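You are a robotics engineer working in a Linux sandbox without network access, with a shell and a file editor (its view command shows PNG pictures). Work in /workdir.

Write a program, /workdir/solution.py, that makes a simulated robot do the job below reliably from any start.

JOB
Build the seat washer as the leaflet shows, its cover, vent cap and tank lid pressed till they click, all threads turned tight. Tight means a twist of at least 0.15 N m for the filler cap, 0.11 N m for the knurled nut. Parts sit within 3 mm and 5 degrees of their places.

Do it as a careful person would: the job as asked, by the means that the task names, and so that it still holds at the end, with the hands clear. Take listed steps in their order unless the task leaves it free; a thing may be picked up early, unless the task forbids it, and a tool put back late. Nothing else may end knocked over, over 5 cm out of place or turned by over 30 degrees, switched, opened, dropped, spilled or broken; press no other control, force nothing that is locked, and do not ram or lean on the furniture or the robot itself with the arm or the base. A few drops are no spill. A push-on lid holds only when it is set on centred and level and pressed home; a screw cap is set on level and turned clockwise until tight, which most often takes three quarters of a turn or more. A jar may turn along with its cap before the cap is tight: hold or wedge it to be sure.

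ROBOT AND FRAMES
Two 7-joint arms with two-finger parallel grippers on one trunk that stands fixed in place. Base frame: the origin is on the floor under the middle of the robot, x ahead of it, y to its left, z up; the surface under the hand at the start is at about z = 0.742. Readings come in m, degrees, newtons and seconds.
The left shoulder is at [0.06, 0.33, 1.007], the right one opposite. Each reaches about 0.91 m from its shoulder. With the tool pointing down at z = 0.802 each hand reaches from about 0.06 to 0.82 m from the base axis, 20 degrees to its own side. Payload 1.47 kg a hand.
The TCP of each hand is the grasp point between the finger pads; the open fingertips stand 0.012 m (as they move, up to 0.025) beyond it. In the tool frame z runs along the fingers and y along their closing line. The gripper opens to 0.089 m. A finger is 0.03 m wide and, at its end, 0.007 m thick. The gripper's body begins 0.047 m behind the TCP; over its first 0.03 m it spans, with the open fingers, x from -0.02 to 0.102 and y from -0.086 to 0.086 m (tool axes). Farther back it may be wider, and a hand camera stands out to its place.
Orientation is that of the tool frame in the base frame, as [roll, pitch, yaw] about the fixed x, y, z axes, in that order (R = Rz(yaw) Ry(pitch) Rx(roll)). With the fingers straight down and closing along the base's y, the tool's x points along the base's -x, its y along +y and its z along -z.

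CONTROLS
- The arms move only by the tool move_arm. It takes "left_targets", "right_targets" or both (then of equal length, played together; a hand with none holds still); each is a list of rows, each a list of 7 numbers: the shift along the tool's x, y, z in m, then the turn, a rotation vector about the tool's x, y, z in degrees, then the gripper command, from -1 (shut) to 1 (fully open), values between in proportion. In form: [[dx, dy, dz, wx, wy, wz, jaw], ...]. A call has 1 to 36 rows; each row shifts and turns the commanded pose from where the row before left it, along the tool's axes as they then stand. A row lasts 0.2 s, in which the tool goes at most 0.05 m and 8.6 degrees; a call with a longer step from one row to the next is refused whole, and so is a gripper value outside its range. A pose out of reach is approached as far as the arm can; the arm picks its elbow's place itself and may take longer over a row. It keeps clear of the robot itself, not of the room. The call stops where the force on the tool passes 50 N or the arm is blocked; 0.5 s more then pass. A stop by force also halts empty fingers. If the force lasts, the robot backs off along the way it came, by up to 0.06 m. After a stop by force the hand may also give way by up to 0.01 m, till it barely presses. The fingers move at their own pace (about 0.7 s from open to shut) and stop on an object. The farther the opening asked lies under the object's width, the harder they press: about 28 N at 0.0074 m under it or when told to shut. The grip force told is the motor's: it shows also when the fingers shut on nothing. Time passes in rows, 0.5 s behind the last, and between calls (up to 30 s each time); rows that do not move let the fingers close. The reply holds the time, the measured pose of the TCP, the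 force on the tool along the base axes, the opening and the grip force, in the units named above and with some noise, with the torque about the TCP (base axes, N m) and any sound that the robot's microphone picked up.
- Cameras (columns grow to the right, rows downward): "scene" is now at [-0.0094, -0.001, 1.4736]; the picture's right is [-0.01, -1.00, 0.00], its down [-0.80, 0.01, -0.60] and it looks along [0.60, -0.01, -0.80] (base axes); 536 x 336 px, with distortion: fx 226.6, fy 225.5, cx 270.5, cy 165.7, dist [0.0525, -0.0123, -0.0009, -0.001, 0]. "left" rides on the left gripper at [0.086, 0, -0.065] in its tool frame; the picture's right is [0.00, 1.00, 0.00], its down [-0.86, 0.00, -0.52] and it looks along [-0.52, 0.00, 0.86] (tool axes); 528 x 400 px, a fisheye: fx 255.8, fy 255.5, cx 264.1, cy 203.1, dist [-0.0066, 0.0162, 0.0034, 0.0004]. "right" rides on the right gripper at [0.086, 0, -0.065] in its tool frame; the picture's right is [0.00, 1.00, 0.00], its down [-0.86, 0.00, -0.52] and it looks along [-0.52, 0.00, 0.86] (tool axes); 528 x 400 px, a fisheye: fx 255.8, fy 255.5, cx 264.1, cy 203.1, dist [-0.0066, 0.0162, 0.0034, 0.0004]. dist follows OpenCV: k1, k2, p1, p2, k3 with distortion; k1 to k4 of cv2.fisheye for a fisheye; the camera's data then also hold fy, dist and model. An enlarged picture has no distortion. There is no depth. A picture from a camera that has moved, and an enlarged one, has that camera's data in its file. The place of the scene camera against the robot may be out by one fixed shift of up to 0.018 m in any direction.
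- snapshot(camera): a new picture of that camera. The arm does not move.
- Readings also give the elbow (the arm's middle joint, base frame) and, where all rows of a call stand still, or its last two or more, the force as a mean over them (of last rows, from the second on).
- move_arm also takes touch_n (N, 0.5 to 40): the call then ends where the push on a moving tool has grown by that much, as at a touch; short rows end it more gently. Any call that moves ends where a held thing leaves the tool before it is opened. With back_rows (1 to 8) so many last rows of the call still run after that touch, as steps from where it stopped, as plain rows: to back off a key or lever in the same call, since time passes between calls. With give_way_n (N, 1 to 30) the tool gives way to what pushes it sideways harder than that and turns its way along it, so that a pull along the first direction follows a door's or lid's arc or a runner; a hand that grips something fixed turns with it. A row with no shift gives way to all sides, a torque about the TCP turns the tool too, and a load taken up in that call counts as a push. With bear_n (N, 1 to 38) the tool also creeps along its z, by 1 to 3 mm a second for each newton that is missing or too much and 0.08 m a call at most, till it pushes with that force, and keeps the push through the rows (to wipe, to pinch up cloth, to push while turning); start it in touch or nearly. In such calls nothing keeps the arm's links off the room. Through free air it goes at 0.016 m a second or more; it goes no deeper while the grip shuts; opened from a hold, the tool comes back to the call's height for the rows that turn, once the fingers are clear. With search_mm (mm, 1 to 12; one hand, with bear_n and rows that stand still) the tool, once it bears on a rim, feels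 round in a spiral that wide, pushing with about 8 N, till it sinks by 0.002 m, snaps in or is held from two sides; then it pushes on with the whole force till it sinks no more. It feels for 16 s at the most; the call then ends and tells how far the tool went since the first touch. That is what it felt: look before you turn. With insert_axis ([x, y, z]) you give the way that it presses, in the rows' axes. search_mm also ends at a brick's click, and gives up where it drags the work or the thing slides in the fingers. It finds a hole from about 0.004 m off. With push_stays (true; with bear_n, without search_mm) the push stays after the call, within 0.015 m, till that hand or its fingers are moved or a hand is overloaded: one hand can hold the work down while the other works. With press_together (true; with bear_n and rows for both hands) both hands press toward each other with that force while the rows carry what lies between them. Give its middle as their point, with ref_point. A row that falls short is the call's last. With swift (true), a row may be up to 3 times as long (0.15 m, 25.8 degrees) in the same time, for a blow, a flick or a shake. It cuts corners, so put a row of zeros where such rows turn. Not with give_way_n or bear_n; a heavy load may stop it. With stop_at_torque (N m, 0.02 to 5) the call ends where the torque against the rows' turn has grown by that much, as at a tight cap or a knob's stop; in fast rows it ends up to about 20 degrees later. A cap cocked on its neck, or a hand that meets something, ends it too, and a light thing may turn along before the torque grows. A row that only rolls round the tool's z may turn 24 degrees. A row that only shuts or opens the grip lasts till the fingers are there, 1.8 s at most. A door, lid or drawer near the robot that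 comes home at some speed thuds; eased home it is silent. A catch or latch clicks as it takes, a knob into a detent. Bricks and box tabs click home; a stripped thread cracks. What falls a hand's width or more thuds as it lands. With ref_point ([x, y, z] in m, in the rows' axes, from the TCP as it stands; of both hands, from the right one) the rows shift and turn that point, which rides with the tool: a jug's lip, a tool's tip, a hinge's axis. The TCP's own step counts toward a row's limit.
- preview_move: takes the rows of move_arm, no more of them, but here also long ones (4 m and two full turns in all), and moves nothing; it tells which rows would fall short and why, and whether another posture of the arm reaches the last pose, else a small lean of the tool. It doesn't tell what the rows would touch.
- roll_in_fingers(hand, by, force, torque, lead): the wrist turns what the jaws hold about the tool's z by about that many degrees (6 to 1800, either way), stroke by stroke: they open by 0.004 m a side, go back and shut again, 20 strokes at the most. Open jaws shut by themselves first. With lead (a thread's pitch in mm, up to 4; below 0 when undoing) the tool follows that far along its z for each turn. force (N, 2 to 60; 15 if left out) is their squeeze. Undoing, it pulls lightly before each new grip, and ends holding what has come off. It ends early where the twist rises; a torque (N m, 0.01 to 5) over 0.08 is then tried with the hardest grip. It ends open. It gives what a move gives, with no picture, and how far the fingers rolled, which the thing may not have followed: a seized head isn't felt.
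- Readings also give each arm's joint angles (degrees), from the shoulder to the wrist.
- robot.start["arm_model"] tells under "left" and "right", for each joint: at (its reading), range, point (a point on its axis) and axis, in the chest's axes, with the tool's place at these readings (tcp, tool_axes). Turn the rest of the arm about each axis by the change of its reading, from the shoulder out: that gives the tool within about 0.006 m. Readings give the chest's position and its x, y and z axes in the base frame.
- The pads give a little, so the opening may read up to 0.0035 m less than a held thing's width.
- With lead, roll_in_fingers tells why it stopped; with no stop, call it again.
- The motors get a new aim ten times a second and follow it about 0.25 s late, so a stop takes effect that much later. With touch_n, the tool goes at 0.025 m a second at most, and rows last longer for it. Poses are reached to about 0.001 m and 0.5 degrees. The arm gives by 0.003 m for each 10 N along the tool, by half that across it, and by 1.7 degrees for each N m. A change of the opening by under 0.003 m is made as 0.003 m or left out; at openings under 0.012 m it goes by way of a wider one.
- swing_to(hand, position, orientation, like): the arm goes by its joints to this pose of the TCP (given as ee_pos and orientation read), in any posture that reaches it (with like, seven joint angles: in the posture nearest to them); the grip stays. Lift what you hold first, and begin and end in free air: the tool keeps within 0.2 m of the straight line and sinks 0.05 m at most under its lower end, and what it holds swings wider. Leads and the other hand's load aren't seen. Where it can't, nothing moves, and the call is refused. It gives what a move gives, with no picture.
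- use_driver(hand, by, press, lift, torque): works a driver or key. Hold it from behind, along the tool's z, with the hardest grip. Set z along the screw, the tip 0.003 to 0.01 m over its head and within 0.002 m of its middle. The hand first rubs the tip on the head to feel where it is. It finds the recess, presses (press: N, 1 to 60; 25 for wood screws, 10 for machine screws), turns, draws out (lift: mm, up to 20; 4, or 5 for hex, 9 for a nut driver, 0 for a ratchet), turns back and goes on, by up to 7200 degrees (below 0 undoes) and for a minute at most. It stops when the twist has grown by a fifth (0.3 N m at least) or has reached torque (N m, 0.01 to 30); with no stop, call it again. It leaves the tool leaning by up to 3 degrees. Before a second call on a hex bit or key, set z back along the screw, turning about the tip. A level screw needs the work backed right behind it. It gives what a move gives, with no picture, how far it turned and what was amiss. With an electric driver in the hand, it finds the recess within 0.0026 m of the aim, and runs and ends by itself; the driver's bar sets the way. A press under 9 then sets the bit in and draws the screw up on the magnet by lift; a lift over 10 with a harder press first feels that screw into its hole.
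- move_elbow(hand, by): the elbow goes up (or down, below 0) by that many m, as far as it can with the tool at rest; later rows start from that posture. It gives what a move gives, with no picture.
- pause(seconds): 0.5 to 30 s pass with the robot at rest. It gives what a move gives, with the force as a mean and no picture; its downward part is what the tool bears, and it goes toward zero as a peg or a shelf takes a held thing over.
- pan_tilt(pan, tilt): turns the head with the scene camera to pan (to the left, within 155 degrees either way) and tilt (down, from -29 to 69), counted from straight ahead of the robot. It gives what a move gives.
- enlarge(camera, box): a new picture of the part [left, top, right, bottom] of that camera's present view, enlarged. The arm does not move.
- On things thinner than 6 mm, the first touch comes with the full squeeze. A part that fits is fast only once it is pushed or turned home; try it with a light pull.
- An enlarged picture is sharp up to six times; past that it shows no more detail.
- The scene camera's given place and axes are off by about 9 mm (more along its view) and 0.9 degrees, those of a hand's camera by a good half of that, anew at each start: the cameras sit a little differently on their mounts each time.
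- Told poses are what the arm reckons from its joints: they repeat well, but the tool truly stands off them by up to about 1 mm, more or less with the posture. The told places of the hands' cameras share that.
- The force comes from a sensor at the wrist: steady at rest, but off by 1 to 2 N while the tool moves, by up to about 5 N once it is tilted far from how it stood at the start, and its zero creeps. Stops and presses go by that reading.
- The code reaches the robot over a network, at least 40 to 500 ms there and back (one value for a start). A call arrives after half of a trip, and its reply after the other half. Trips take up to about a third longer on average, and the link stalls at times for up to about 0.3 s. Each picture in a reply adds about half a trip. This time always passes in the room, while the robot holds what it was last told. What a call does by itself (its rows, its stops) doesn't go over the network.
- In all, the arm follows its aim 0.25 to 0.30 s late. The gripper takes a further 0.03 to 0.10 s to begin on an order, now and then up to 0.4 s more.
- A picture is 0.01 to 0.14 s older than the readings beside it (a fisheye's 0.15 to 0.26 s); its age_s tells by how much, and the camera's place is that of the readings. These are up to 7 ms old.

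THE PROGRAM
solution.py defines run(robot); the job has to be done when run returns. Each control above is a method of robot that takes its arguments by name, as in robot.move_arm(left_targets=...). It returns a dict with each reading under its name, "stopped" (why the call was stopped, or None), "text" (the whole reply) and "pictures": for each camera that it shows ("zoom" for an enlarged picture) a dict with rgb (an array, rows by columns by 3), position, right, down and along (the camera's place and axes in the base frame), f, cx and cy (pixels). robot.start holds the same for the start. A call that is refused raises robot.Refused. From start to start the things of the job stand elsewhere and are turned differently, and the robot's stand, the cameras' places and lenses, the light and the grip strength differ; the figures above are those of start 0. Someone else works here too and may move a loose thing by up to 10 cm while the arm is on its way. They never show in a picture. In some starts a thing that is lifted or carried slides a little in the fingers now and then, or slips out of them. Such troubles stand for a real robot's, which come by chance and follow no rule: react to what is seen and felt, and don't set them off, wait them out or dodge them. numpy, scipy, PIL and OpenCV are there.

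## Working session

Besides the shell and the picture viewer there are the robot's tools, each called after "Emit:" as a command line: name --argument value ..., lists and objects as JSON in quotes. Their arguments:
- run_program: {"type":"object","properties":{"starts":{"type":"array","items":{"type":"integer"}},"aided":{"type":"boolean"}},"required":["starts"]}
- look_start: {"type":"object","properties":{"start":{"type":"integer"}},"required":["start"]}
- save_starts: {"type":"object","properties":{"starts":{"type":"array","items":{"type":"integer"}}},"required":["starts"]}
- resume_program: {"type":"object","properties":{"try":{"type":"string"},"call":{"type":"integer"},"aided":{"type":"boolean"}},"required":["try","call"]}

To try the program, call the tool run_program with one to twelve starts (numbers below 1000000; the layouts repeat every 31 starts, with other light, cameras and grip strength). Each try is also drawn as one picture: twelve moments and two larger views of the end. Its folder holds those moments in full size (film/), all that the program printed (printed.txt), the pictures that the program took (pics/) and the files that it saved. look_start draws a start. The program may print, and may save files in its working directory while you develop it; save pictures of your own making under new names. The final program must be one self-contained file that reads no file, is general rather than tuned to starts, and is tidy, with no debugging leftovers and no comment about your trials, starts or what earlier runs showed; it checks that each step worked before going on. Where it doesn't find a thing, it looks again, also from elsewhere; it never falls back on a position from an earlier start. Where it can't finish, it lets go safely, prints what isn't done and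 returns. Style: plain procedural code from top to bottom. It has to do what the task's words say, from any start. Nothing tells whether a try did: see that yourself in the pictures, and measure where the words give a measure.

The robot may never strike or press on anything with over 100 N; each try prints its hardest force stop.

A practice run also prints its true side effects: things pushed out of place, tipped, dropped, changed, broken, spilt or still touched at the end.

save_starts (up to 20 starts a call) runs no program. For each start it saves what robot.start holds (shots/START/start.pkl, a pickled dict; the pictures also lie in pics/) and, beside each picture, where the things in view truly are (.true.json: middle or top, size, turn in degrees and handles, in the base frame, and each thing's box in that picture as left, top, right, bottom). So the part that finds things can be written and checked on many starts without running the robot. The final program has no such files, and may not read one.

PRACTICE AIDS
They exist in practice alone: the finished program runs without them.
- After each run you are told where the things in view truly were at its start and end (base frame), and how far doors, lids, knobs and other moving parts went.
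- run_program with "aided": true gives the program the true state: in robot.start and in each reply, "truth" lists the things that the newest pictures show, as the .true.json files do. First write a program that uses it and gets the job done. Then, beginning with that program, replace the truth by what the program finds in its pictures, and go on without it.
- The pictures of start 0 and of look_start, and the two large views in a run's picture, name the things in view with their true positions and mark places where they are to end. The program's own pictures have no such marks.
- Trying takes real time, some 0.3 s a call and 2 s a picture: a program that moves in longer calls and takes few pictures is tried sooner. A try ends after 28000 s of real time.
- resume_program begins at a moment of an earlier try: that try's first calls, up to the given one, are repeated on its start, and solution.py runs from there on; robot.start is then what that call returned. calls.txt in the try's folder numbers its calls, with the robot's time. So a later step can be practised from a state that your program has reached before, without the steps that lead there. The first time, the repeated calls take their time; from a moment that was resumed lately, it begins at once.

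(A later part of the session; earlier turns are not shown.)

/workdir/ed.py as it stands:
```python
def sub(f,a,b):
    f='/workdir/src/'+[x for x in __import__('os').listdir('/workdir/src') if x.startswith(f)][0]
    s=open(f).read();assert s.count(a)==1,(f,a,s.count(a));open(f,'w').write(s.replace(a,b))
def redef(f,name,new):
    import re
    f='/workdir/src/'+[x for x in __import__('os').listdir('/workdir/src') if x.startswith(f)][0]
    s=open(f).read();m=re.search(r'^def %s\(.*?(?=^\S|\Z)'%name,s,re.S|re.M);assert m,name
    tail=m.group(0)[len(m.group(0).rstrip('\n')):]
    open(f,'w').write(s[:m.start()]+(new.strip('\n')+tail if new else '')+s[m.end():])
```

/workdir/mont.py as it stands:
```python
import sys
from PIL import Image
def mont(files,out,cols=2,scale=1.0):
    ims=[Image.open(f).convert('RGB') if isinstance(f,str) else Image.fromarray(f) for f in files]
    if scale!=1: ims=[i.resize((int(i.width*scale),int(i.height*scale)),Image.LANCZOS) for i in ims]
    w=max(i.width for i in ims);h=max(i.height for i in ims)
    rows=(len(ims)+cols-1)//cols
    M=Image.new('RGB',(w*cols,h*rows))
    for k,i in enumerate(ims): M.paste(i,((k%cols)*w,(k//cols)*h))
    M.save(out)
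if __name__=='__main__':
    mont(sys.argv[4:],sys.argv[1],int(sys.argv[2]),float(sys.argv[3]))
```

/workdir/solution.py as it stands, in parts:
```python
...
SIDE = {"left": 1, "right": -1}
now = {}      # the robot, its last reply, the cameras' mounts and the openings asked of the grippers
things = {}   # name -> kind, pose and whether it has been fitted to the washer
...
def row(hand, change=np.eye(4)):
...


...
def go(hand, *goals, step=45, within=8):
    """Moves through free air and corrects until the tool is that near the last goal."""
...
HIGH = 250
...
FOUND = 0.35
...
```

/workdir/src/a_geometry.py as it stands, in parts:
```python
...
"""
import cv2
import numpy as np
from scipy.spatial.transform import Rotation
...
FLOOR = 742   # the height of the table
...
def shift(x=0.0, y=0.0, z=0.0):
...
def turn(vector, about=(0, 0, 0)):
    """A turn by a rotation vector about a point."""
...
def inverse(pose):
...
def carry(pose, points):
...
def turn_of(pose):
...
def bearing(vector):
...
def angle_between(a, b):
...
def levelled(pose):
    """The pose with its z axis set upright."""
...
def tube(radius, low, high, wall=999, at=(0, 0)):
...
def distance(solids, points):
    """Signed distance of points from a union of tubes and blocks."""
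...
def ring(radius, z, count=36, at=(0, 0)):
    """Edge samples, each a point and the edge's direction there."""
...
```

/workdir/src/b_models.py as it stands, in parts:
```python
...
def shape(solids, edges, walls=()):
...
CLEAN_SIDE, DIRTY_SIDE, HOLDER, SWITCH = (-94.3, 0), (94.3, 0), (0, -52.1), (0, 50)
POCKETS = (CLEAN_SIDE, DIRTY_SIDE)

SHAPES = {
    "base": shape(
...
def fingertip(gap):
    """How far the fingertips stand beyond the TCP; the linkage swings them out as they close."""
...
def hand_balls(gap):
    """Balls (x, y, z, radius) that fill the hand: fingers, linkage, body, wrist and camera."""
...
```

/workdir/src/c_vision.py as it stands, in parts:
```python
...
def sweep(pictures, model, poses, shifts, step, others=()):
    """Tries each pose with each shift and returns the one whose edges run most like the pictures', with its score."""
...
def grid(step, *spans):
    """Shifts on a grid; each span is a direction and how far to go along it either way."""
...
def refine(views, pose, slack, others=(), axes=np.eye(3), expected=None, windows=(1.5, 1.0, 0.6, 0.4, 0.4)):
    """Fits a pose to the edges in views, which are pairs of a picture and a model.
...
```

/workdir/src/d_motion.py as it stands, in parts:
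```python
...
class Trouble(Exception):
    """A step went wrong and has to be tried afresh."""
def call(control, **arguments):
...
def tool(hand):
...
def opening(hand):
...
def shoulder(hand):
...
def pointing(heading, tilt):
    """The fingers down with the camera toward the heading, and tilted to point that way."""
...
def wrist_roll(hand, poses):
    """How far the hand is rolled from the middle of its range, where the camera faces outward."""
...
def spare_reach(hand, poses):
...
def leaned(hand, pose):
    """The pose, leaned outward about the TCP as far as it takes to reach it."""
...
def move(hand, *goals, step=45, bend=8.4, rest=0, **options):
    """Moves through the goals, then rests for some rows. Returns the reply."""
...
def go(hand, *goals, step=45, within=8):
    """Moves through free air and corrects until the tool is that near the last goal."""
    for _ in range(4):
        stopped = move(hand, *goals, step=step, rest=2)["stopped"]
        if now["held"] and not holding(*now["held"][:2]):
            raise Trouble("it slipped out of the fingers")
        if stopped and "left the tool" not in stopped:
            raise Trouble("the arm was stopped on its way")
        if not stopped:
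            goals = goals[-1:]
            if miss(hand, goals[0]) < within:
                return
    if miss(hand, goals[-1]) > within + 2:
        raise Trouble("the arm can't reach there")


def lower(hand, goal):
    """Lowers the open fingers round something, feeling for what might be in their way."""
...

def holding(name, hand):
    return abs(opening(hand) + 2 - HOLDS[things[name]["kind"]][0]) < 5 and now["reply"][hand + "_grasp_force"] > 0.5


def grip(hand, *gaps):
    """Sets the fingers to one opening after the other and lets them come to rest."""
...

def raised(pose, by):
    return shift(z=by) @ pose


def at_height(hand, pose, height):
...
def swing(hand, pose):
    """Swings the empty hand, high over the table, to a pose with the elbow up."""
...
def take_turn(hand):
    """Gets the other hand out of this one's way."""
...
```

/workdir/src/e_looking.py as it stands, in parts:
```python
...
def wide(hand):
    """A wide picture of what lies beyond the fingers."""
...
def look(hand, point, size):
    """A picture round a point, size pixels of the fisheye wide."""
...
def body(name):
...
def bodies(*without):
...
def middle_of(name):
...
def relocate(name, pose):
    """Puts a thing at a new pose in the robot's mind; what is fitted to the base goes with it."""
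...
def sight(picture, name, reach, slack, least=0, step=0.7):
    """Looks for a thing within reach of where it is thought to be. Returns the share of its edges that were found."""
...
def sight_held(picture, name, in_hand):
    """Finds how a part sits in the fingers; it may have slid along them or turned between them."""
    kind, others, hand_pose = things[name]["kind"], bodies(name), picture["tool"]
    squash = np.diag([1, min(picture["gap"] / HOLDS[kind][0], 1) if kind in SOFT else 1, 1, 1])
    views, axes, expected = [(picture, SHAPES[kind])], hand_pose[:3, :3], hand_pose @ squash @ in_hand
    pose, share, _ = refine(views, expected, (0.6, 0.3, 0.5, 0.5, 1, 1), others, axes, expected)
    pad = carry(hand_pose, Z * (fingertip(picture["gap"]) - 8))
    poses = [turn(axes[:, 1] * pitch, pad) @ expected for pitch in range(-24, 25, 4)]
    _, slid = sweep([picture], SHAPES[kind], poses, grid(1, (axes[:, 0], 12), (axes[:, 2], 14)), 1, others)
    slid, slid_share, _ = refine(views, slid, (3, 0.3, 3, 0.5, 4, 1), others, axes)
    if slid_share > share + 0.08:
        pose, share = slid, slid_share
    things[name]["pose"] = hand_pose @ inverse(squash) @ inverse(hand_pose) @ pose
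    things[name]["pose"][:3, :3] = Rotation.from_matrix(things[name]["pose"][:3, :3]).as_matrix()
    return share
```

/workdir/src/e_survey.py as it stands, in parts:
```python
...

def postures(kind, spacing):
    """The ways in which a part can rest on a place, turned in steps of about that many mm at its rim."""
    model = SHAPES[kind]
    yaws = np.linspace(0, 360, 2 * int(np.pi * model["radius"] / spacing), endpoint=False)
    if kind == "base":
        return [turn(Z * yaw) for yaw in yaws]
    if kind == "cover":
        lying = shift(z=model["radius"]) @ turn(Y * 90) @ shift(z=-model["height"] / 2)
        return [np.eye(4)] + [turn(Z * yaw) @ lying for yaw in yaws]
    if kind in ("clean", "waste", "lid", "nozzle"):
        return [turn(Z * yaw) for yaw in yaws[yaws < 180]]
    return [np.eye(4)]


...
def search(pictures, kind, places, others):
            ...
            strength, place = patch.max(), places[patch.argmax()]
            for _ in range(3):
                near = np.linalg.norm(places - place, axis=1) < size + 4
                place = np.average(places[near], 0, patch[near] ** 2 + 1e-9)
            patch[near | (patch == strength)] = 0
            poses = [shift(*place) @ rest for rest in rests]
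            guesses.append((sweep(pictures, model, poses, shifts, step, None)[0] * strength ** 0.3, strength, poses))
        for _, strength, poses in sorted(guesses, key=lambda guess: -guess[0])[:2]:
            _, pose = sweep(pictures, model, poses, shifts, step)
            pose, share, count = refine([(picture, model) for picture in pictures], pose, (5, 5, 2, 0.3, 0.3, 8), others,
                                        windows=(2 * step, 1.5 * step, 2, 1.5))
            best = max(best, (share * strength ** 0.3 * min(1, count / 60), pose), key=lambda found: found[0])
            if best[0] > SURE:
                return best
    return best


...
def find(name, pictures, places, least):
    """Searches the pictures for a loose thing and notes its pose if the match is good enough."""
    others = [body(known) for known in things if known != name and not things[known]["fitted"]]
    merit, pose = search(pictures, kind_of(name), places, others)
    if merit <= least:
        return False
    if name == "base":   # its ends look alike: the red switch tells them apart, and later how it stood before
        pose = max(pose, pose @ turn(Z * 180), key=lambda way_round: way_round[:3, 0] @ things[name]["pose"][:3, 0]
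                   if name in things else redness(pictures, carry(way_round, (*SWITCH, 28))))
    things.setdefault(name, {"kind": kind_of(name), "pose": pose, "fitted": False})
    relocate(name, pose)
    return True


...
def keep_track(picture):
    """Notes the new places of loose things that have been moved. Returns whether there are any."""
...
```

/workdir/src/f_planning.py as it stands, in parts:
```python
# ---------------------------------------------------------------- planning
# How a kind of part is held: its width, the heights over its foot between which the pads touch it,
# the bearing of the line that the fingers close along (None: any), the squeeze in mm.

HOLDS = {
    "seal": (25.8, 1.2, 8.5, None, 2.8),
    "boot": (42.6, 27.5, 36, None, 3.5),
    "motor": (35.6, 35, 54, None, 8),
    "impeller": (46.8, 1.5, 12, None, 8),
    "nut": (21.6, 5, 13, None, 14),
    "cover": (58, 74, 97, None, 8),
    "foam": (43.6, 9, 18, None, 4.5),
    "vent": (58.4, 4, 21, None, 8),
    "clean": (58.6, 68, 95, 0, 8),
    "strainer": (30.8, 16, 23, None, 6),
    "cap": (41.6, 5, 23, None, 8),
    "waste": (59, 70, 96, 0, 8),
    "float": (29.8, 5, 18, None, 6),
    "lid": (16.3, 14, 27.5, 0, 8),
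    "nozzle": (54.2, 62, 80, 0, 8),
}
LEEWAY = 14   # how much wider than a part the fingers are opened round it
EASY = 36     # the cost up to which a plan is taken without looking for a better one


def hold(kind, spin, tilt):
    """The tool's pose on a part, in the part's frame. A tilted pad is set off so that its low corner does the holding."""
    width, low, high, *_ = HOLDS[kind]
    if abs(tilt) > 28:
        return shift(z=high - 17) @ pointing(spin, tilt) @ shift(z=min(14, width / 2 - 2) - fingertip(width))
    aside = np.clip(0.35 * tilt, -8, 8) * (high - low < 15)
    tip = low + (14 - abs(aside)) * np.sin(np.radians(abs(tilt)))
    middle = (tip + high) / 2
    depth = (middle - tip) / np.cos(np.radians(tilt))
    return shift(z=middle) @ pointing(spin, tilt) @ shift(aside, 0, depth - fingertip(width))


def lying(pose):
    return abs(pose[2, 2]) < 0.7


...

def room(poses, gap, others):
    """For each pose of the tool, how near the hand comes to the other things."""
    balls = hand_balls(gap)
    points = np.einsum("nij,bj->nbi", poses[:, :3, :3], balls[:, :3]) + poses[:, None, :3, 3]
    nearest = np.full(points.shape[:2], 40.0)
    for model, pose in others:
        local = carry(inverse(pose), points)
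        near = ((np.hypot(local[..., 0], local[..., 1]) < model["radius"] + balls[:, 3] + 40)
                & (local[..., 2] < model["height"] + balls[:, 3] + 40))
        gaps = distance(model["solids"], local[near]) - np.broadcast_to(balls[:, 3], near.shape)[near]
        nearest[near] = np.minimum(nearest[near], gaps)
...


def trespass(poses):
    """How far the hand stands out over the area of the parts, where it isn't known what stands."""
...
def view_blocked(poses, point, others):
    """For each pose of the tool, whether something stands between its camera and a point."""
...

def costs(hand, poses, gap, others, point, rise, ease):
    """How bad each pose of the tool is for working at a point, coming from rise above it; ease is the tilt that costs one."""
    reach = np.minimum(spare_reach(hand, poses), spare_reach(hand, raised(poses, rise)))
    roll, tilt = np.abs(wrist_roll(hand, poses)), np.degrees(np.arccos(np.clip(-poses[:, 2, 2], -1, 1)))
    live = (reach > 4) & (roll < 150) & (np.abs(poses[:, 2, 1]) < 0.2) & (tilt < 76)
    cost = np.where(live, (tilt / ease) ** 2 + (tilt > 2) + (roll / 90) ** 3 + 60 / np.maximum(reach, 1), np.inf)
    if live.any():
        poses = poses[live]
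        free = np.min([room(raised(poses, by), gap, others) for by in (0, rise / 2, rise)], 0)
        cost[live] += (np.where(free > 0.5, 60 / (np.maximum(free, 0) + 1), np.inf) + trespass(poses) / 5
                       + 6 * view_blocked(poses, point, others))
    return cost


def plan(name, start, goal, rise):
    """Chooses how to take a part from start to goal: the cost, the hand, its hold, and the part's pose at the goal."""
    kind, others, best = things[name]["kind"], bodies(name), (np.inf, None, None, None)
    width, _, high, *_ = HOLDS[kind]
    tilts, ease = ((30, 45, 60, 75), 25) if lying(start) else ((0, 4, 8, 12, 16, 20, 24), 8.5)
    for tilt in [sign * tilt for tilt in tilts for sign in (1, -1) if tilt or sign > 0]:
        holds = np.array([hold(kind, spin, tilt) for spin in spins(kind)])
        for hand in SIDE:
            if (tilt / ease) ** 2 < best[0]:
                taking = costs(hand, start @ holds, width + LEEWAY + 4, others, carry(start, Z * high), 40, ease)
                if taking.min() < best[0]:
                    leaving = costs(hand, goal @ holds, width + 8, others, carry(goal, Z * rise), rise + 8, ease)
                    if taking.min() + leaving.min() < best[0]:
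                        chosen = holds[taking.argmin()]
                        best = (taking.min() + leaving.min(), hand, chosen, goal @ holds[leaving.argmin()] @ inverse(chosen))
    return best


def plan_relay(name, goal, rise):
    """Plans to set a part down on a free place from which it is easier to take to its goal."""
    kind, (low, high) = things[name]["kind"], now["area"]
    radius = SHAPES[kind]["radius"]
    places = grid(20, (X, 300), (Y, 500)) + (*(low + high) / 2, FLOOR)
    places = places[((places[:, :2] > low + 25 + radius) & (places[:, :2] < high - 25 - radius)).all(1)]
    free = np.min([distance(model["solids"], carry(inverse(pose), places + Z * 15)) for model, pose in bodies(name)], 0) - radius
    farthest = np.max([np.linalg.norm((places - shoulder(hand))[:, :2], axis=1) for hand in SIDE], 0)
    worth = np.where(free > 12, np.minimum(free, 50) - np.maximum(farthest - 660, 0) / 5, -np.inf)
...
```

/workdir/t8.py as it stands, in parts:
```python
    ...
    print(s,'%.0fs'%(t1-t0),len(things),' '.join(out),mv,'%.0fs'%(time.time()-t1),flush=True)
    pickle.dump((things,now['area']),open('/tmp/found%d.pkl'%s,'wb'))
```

```bash
cd /workdir && python3 - <<'E'
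exec(open('/workdir/ed.py').read())
sub('a_g','import cv2\n','from collections import namedtuple\n\nimport cv2\n')
sub('b_m','''SHAPES = {''','''OBLONG = ("clean", "waste", "lid", "nozzle")   # the other parts are round

SHAPES = {''')
sub('b_m','POCKETS = (CLEAN_SIDE, DIRTY_SIDE)\n\nOBLONG','POCKETS = (CLEAN_SIDE, DIRTY_SIDE)\nOBLONG')
sub('e_s','if kind in ("clean", "waste", "lid", "nozzle"):','if kind in OBLONG:')
sub('e_s','''            _, pose = sweep(pictures, model, poses, shifts, step)
            pose, share, count = refine([(picture, model) for picture in pictures], pose, (5, 5, 2, 0.3, 0.3, 8), others,
                                        windows=(2 * step, 1.5 * step, 2, 1.5))
''','''            _, rough = sweep(pictures, model, poses, shifts, step)
            fine, share, count = refine([(picture, model) for picture in pictures], rough, (5, 5, 2, 0.3, 0.3, 8), others,
                                        windows=(2 * step, 1.5 * step, 2, 1.5))
            was, middle = carry(rough, Z * model["height"] / 2), carry(fine, Z * model["height"] / 2)
            pose = shift(*(middle - was)[:2]) @ turn(Z * turn_of(fine @ inverse(rough))[2], was) @ rough
''')
sub('e_s','''    things.setdefault(name''','''    if name == "nozzle" and "stand" in things and np.linalg.norm((pose - things["stand"]["pose"])[:2, 3]) < 12:
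        pose = shift(z=5) @ pose
    things.setdefault(name''')
sub('e_l','HOLDS[kind][0]','PINCHES[kind][0].width')
sub('d_m','''def holding(name, hand):
    return abs(opening(hand) + 2 - HOLDS[things[name]["kind"]][0]) < 5 and now["reply"][hand + "_grasp_force"] > 0.5
''','''def holding(hand, pinch):
    return abs(opening(hand) + 2 - pinch.width) < 5 and now["reply"][hand + "_grasp_force"] > 0.5
''')
sub('d_m','''if now["held"] and not holding(*now["held"][:2]):''','''if now["held"] and not holding(now["held"].hand, now["held"].pinch):''')
sub('d_m','''def raised(''','''def take_hold(hand, pinch):
    """Shuts the fingers on something, the last of the way gently."""
    grip(hand, max(pinch.width + 2, 13), pinch.width - pinch.squeeze)
    if not holding(hand, pinch):
        raise Trouble("the fingers missed it")


def raised(''')
s=open('/workdir/src/f_planning.py').read()
mid=s[s.index('def room('):s.index('def costs(')]
open('/workdir/src/f_planning.py','w').write('''# ---------------------------------------------------------------- planning
# The ways to pinch each kind of part, the best first: its width there, the heights over its foot between which the
# pads touch it, the bearing of the line that the fingers close along (None: any), and how far they squeeze.

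Pinch = namedtuple("Pinch", "width low high closing squeeze")
PINCHES = {
    "seal": [Pinch(25.8, 1.2, 8.5, None, 2.8)],
    "boot": [Pinch(42.6, 27.5, 36, None, 3.5)],
    "motor": [Pinch(35.6, 35, 54, None, 8)],
    "impeller": [Pinch(46.8, 1.5, 12, None, 8)],
    "nut": [Pinch(21.6, 5, 13, None, 14)],
    "cover": [Pinch(58, 74, 97, None, 8)],
    "foam": [Pinch(43.6, 9, 18, None, 4.5)],
    "vent": [Pinch(58.4, 4, 21, None, 8)],
    "clean": [Pinch(58.6, 68, 95, 0, 8), Pinch(32, 98, 114, None, 8)],
    "strainer": [Pinch(30.8, 16, 23, None, 6)],
    "cap": [Pinch(41.6, 5, 23, None, 8)],
    "waste": [Pinch(59, 70, 96, 0, 8), Pinch(9, 71, 87, None, 9)],
    "float": [Pinch(29.8, 5, 18, None, 6)],
    "lid": [Pinch(16.3, 14, 27.5, 0, 8), Pinch(48, 14, 27.5, 90, 8)],
    "nozzle": [Pinch(54.2, 62, 80, 0, 8), Pinch(12.6, 62, 80, 90, 8)],
}
LEEWAY = 14           # how much wider than a part the fingers are opened round it
EASY, HARD = 36, 60   # the costs of a plan that needs no second thought, and of one that is a last resort

# A plan takes a part from its start to a goal with one hand; hold is the tool's pose in the part's frame.
Plan = namedtuple("Plan", "cost name hand pinch hold start goal", defaults=[None] * 6)


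def hold(pinch, spin, tilt):
    """The tool's pose on a standing part. A tilted pad is set off so that its low corner does the holding."""
    aside = np.clip(0.4 * tilt, -12, 12) * (pinch.high - pinch.low < 15)
    tip = pinch.low + (15 - abs(aside)) * np.sin(np.radians(abs(tilt)))
    middle = (tip + pinch.high) / 2
    depth = (middle - tip) / np.cos(np.radians(tilt))
    return shift(z=middle) @ pointing(spin, tilt) @ shift(aside, 0, depth - fingertip(pinch.width))


def side_hold(pinch, spin, tilt):
    """The tool's pose on a round part that lies on its side."""
    return shift(z=pinch.high - 17) @ pointing(spin, tilt) @ shift(z=min(14, pinch.width / 2 - 3) - fingertip(pinch.width))


def lying(pose):
    return abs(pose[2, 2]) < 0.7


'''+mid+'''def costs(hand, poses, gap, others, point, rise, ease):
    """How bad each pose of the tool is for working at a point, coming from rise above it; a tilt of ease costs one."""
    reach = np.minimum(spare_reach(hand, poses), spare_reach(hand, raised(poses, rise)))
    roll, tilt = np.abs(wrist_roll(hand, poses)), np.degrees(np.arccos(np.clip(-poses[:, 2, 2], -1, 1)))
    live = (reach > 4) & (roll < 150) & (np.abs(poses[:, 2, 1]) < 0.2) & (tilt < 76)
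    cost = np.where(live, (tilt / ease) ** 2 + (tilt > 2) + (roll / 90) ** 3 + 60 / np.maximum(reach, 1), np.inf)
    if live.any():
        poses = poses[live]
        free = np.min([room(raised(poses, by), gap, others) for by in (0, rise / 2, rise)], 0)
        cost[live] += (np.where(free > 0.5, 60 / (np.maximum(free, 0) + 1), np.inf) + trespass(poses) / 5
                       + 6 * view_blocked(poses, point, others))
    return cost


def cheapest(plans):
    return min(plans, key=lambda plan: plan.cost, default=Plan(np.inf))


def plan_move(name, start, goal, rise, others):
    """Chooses the hand and its hold on a part, and which way round the part is to come to its goal."""
    kind, best = things[name]["kind"], Plan(np.inf)
    if lying(start):
        holding_it, tilts, ease = side_hold, (75, 90, 60, 105) if lying(goal) else (45, 60, 30, 75), 25
    else:
        holding_it, tilts, ease = hold, range(0, 41, 4), 8.5
    for rank, pinch in enumerate(PINCHES[kind]):
        spins = np.arange(0, 360, 15) if pinch.closing is None else np.array([pinch.closing - 90, pinch.closing + 90])
        matching = (spins[:, None] - spins) % (180 if kind in OBLONG else 1) == 0
        for tilt in [sign * tilt for tilt in tilts for sign in (1, -1) if tilt or sign > 0]:
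            if not lying(start) and 2 * (tilt / ease) ** 2 + 8 * rank > best.cost:
                break
            holds = np.array([holding_it(pinch, spin, tilt) for spin in spins])
            fits = room(raised(holds, FLOOR + 500), pinch.width + LEEWAY, [(SHAPES[kind], shift(z=FLOOR + 500))]) > 1
            for hand in SIDE:
                taking = costs(hand, start @ holds, pinch.width + LEEWAY + 4, others, carry(start, Z * pinch.high), 40, ease)
                if taking.min() < best.cost:
                    leaving = costs(hand, goal @ holds, pinch.width + 8, others, carry(goal, Z * rise), rise + 8, ease)
                    both = np.where(matching & fits[:, None], taking[:, None] + leaving, np.inf) + 8 * rank
                    first, last = np.unravel_index(both.argmin(), both.shape)
                    best = cheapest([best, Plan(both.min(), name, hand, pinch, holds[first], start,
                                                goal @ holds[last] @ inverse(holds[first]))])
    return best


def free_places(name, others):
    """A few places among the parts where there is room to set one down, those that both hands reach first."""
    radius, (low, high) = SHAPES[things[name]["kind"]]["radius"], now["area"]
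    places = grid(15, (X, 300), (Y, 500)) + (*(low + high) / 2, FLOOR)
    places = places[((places[:, :2] > low + 20 + radius) & (places[:, :2] < high - 20 - radius)).all(1)]
    free = np.min([distance(model["solids"], carry(inverse(pose), places + Z * 15)) for model, pose in others], 0) - radius
    reach = np.array([np.linalg.norm((places - shoulder(hand))[:, :2], axis=1) for hand in SIDE])
    worth = np.minimum(free, 45) - np.maximum(reach.max(0) - 660, 0) / 8 - np.maximum(reach.min(0) - 660, 0)
    chosen = []
    for k in np.argsort(-worth):
        if free[k] > 12 and len(chosen) < 6 and all(np.linalg.norm(places[k] - place) > 50 for place in chosen):
            chosen.append(places[k])
    return chosen


def plan_relay(name, goal, rise, others, keep_off=()):
    """Plans to set a part down on a free place from which it is easier to take to its goal."""
    start, best = things[name]["pose"], Plan(np.inf)
    rests = [turn(Z * yaw) for yaw in ((0, 45, 90, 135) if things[name]["kind"] in OBLONG else (0,))]
    if lying(start):
        rests += [turn(Z * yaw) @ on_its_side(SHAPES[things[name]["kind"]]) for yaw in (120, 180, 240)]
    for place in free_places(name, [*others, *keep_off]):
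        for stop in [shift(*place) @ rest for rest in rests]:
            if best.cost > EASY - 6 and (not lying(stop) or clearance(name, stop, others) > 8):
                there = plan_move(name, start, stop, 20, others)
                if there.cost < best.cost:
                    onward = plan_move(name, stop, goal, rise, others)
                    best = cheapest([best, there._replace(cost=max(there.cost, onward.cost))])
    return best


def clearance(name, pose, others):
    points = carry(pose, SHAPES[things[name]["kind"]]["edges"][:, :3])
    return min(distance(model["solids"], carry(inverse(place), points)).min() for model, place in others)


def plan_part(step, others):
    """Plans to take a step's part to its place, or else to a better start. Returns whether it gets to its place too."""
    goal = place_of(step)
    direct = plan_move(step.name, things[step.name]["pose"], goal, step.entry, others)
    if direct.cost > EASY:
        relay = plan_relay(step.name, goal, step.entry, others)
        if relay.cost < direct.cost - 10:
            return relay, False
    return direct, True


def plan_step(step):
    """The next move toward a step; where its part is hemmed in, that is to set a neighbour aside."""
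    plan, final = plan_part(step, bodies(step.name))
    round_it = (shape([tube(90, 0, 100)], [ring(90, 0)]), shift(*middle_of(step.name)[:2], FLOOR))
    for later in STEPS[STEPS.index(step) + 1:]:
        if plan.cost > HARD and later.name in things and np.linalg.norm(middle_of(later.name) - middle_of(step.name)) < 190:
            without = plan_part(step, bodies(step.name, later.name))[0]
            if without.cost < plan.cost - 15:
                aside = plan_relay(later.name, place_of(later), later.entry, bodies(later.name), [round_it])
                if aside.cost < plan.cost - 15:
                    plan, final = aside._replace(cost=max(aside.cost, without.cost)), False
    if not np.isfinite(plan.cost):
        raise Trouble("no hand can get at it")
    return plan, final
''')
sub('e_s','''        lying = shift(z=model["radius"]) @ turn(Y * 90) @ shift(z=-model["height"] / 2)
        return [np.eye(4)] + [turn(Z * yaw) @ lying for yaw in yaws]''','''        return [np.eye(4)] + [turn(Z * yaw) @ on_its_side(model) for yaw in yaws]''')
sub('e_s','''def postures(''','''def on_its_side(model):
    return shift(z=model["radius"]) @ turn(Y * 90) @ shift(z=-model["height"] / 2)


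def postures(''')
open('/workdir/src/b_steps.py','w').write('''# ---------------------------------------------------------------- the leaflet
# Each step: the part, what it sits on, its place there, how far above that place it first meets
# anything and how far above it comes to rest, the push that gets it there, and how it is made fast.

Step = namedtuple("Step", "name parent place entry rest push fastening")
STEPS = [
    Step("first seal", "base", (*CLEAN_SIDE, 24), 8, 0, 6, None),
    Step("second seal", "base", (*DIRTY_SIDE, 24), 8, 0, 6, None),
    Step("boot", "base", (0, 0, 24), 26, 0, 8, None),
    Step("motor", "boot", (0, 0, 4), 32, 0, 10, None),
    Step("impeller", "motor", (0, 0, 57.5), 24, 0, 8, None),
    Step("nut", "motor", (0, 0, 69.5), 12, 5.7, 4, "thread"),
    Step("cover", "base", (0, 0, 24), 86, 1.5, 10, "click"),
    Step("foam", "cover", (0, 0, 96), 8, 0, 4, None),
    Step("vent", "cover", (0, 0, 97), 18, 1.5, 10, "click"),
    Step("clean", "base", (*CLEAN_SIDE, 32.7), 16, 0, 10, None),
    Step("strainer", "clean", (0, 0, 99), 15, 0, 5, None),
    Step("cap", "clean", (0, 0, 102), 21, 9, 5, "thread"),
    Step("waste", "base", (*DIRTY_SIDE, 32.7), 16, 0, 10, None),
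    Step("float", "waste", (0, 0, 66), 31, 0, 4, None),
    Step("lid", "waste", (0, 0, 90), 7, 1, 10, "click"),
    Step("nozzle", "base", (*HOLDER, 24), 23, 0, 8, None),
]
''')
E
cat > src/g_handling.py <<'E'
# ---------------------------------------------------------------- handling parts

def place_of(step, like=None):
    """Where a step's part belongs; of the poses that come to the same, the one turned most like another."""
    pose = things[step.parent]["pose"] @ shift(*step.place)
    if like is None:
        return pose
    spin = bearing((inverse(pose) @ like)[:3, 0])
    return pose @ turn(Z * (180 * np.round(spin / 180) if step.name in OBLONG else spin))


def sight_washer(picture, parent="base"):
    """Finds the base afresh, and on it the part that is to carry the next one."""
    base = levelled(things["base"]["pose"])
    relocate("base", raised(base, FLOOR - base[2, 3]))
    for step in STEPS:
        if step.name in things and things[step.name]["fitted"]:
            things[step.name]["pose"] = place_of(step, things[step.name]["pose"])
    base_seen = sight(picture, "base", 6, (3, 3, 1.5, 0.2, 0.2, 1))
    parent_seen = parent != "base" and sight(picture, parent, 2, (1, 1, 0.2, 0.5, 0.5, 1))
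    if not base_seen and not parent_seen:
        now["lost"] = "base"
        raise Trouble("the base isn't where it was")


def sight_loose(picture, name):
    """Finds a loose part exactly. It may stand a little tilted, or lie the other way round."""
    model, pose = body(name)
    share = sight(picture, name, 8, (3, 3, 0.7, 0.2, 0.2, 3))
    share = sight(picture, name, 3, (3, 3, 1, 6, 6, 3), least=share + 0.1) or share
    if lying(pose):
        found, things[name]["pose"] = things[name]["pose"], pose @ turn(X * 180, Z * model["height"] / 2)
        if sight(picture, name, 8, (3, 3, 0.7, 0.2, 0.2, 3), least=share):
            raise Trouble("it lies the other way round")
        things[name]["pose"] = found
    if not share:
        now["lost"] = name
        raise Trouble("it isn't where it was")


def pick(plan):
    """Takes a part and returns its pose in the tool's frame."""
    name, hand = plan.name, plan.hand
    grasp = plan.start @ plan.hold
    take_turn(hand)
    swing(hand, at_height(hand, grasp, HIGH))
    grip(hand, plan.pinch.width + LEEWAY)
    if keep_track(wide(hand)):
        raise Trouble("something has been moved")
    top = carry(things[name]["pose"], body(name)[0]["edges"][:, :3])[:, 2].max()
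    rise = top + 12 - carry(grasp, hand_balls(opening(hand))[:, :3])[:, 2].min()
    go(hand, leaned(hand, raised(grasp, rise + 70)), leaned(hand, raised(grasp, rise)))
    sight_loose(look(hand, middle_of(name), 280 if name in OBLONG or lying(plan.start) else 200), name)
    grasp = things[name]["pose"] @ plan.hold
    go(hand, raised(grasp, min(rise, 40)), step=15, within=1)
    lower(hand, grasp)
    take_hold(hand, plan.pinch)
    now["held"] = plan._replace(start=things[name]["pose"])
    seen = inverse(tool(hand)) @ things[name]["pose"]
    in_hand = turn(Y * turn_of(seen @ plan.hold)[1]) @ inverse(plan.hold)
    middle = carry(plan.hold, Z * fingertip(plan.pinch.width))
    in_hand[:3, 3] += (carry(seen, middle) - carry(in_hand, middle)) * (1, 0, 1)
    now["in hand"] = in_hand


def held_pose():
    return tool(now["held"].hand) @ now["in hand"]


def tool_for(pose):
    """The pose of the tool that has the held part in this pose."""
    return pose @ inverse(now["in hand"])


def convey(goal):
    """Carries the held part over whatever stands near its way, and lowers it to the goal."""
    name, hand = now["held"].name, now["held"].hand
    start, end = tool(hand), tool_for(goal)
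    track = np.linspace(start[:2, 3], end[:2, 3], 12)
    tops = [carry(pose, model["edges"][:, :3])[:, 2].max() for model, pose in bodies(name)
            if np.linalg.norm(track - pose[:2, 3], axis=1).min() < model["radius"] + 130]
    hangs = max(pose[2, 3] - carry(pose @ now["in hand"], body(name)[0]["edges"][:, :3])[:, 2].min() for pose in (start, end))
    level = max(max(tops, default=FLOOR) + 20 + max(hangs, 30), start[2, 3] + 30, end[2, 3] + 20)
    go(hand, leaned(hand, raised(start, 30)), step=15, within=99)
    go(hand, leaned(hand, raised(start, level - start[2, 3])), leaned(hand, raised(end, level - end[2, 3])), end)


def see_held(picture):
    """Notes how the held part sits in the fingers now."""
    name = now["held"].name
    share = sight_held(picture, name, now["in hand"])
    now["in hand"] = inverse(picture["tool"]) @ things[name]["pose"]
    return share


def within_room(pose, rise):
    """Whether the hand can bring the held part down into a pose, as it sits in the fingers."""
    held, poses = now["held"], np.array([tool_for(raised(pose, by)) for by in (0, rise)])
    return spare_reach(held.hand, poses).min() > -1 and room(poses, held.pinch.width, bodies(held.name)).min() > -1


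def press(hand, axis, force, rows, **options):
    return call("move_arm", **{hand + "_targets": [row(hand)] * int(np.clip(rows, 6, 36))}, bear_n=force,
                insert_axis=(axis @ tool(hand)[:3, :3]).tolist(), **options)


def let_go(hand, pinch):
    now["held"] = None
    grip(hand, pinch.width + 8)
    go(hand, leaned(hand, raised(tool(hand), min(pinch.high - pinch.low + 15, 40))), step=12, within=99)


def set_down(pose):
    """Sets the held part down on the table."""
    held = now["held"]
    convey(raised(pose, 30))
    see_held(look(held.hand, carry(held_pose(), Z * held.pinch.high), 280))
    go(held.hand, tool_for(raised(pose, 8)), step=15, within=1)
    move(held.hand, tool_for(raised(pose, -5)), step=2, touch_n=2.5)
    things[held.name]["pose"] = pose
    let_go(held.hand, held.pinch)


def height_over(seat, pose):
    return (inverse(seat) @ pose)[2, 3]


def settle(step, feel):
    """Lines the held part up with its place and lowers it in, feeling round for the way in if need be."""
    hand = now["held"].hand
    picture = look(hand, carry(place_of(step), Z * (step.entry + 15)), 300)
    things[step.name]["pose"] = held_pose()
    sight_washer(picture, step.parent)
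    if see_held(picture) < FOUND:
        raise Trouble("it doesn't sit in the fingers as it should")
    seat = place_of(step, held_pose())
    if not within_room(seat, step.entry):
        raise Trouble("it has slid too far in the fingers")
    go(hand, tool_for(seat @ shift(z=step.entry + 2)), within=0.7)
    move(hand, tool_for(seat @ shift(z=step.rest - 3)), step=4, touch_n=3)
    for options in ({}, {"search_mm": feel}):
        press(hand, -seat[:3, 2], step.push, 6 + (height_over(seat, held_pose()) - step.rest) / 2.5, **options)
        if not holding(hand, now["held"].pinch):
            raise Trouble("it slipped out of the fingers")
        if height_over(seat, held_pose()) < step.rest + 4:
            things[step.name]["pose"] = seat @ shift(z=step.rest)
            return True
    go(hand, tool_for(seat @ shift(z=step.entry + 8)), step=10)
    return False


def check_seated(step, hand, over):
    """Looks whether a part sits in its place, that far over it."""
    picture = look(hand, middle_of(step.name), 280)
    seat = place_of(step, things[step.name]["pose"]) @ shift(z=over)
    things[step.name]["pose"] = seat
    if not sight(picture, step.name, 1.4, (2, 2, 3, 3, 3, 1)):
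        now["lost"] = step.name
        raise Trouble("it isn't in its place")
    pose = things[step.name]["pose"]
    if height_over(seat, pose) > 4 or angle_between(pose[:3, 2], seat[:3, 2]) > 5:
        raise Trouble("it doesn't sit right")


def put_on(step):
    """Fetches a step's part and sets it in its place. Returns the hand that did it."""
    for _ in range(4):
        plan, final = plan_step(step)
        pick(plan)
        if final:
            break
        set_down(plan.goal)
    else:
        raise Trouble("no hand can get it there")
    convey(place_of(step, plan.goal) @ shift(z=step.entry + 8))
    if not any(settle(step, feel) for feel in (3, 4, 5)):
        raise Trouble("it doesn't go in")
    let_go(plan.hand, plan.pinch)
    check_seated(step, plan.hand, step.rest)
    return plan.hand
E
python3 - <<'E'
exec(open('/workdir/ed.py').read())
E
cat > t10.py <<'E'
exec(open('dv.py').read())
S=[int(a) for a in sys.argv[1:]] or range(12)
for s in S:
    th,now['area']=pickle.load(open('/tmp/found%d.pkl'%s,'rb'));things.clear();things.update(th)
    if s==3: things['cover']['pose']=things['cover']['pose']@turn(X*180,(0,0,52))
    out=[];t0=time.time()
    for st in STEPS:
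        n=st[0];o=n.replace(' seal','')[:4]+':';big=0
        for k in range(4):
            try: p,final=plan_step(st)
            except Trouble: o+='FAIL';big=1;break
            o+='%s%.0f%s%.0f%s'%('' if p.name==n else '('+p.name+')',p.cost,p.hand[0].upper(),angle_between(p.hold[:3,2],-Z),'b'*PINCHES[things[p.name]['kind']].index(p.pinch))
            big|=p.cost>33 or not final or p.pinch!=PINCHES[things[p.name]['kind']][0] or n=='cover'
            if final:break
            things[p.name]['pose']=p.goal;o+='>'
        if big:out.append(o)
        things[n].update(pose=place_of(st),fitted=True)
    print(s,'%.0fs'%(time.time()-t0),' '.join(out),flush=True)
E
export OMP_NUM_THREADS=1 OPENBLAS_NUM_THREADS=1; (python3 t8.py 0 1 2 3 4 5 > /tmp/a.txt & python3 t8.py 6 7 8 9 10 11 > /tmp/b.txt; wait); cat /tmp/a.txt /tmp/b.txt;(python3 t10.py 0 1 2 3 4 5 > /tmp/a.txt & python3 t10.py 6 7 8 9 10 11 > /tmp/b.txt; wait); cat /tmp/a.txt /tmp/b.txt
```

```text
0 17s 18 seal:0.38 seal:0.38 [False, False] 0s
1 19s 18 cap:0.33 [False, False] 0s
2 17s 18 cap:0.41 [False, False] 0s
3 19s 18 cover:0.43 ax-13/166 [False, False] 1s
4 15s 18  [False, False] 0s
5 17s 18  [False, False] 0s
6 17s 18 cover:0.58 ax-91/179 [False, False] 0s
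7 22s 18 strai:0.37 [False, False] 1s
8 22s 18 stand:0.27 [False, False] 0s
9 18s 18  [False, False] 0s
10 17s 18  [False, False] 0s
11 18s 18  [False, False] 0s
0 4s cove:7R0 wast:15R0b
1 5s seco:26R0>26R0 cove:19R60 clea:22L12b wast:25R12b nozz:19R0b>19L8
2 4s firs:36R8 cove:18R105>18R60
3 7s firs:29L8>29R8 seco:(clean)28L0>29L20>28R0 cove:18R45
4 6s firs:27L16>27L0 cove:17R45 clea:13L0b
5 7s firs:36L8 seco:40R12 nut:12L4>12R0 cove:29R75 wast:29R16b lid:26R12b
6 6s cove:19L60 nozz:32R20b>19R8
7 3s seco:33R8 cove:26L75 cap:35L24
8 4s cove:20R60 clea:13L0b wast:18R0b
9 5s seco:29L4>27R0 impe:43L28 cove:22R75 clea:13L0b nozz:33R20
10 5s seco:33L8 cove:7R0 clea:16L0b wast:19R0b
11 6s firs:27L12>27L0 cove:18L60 clea:14L0b
```

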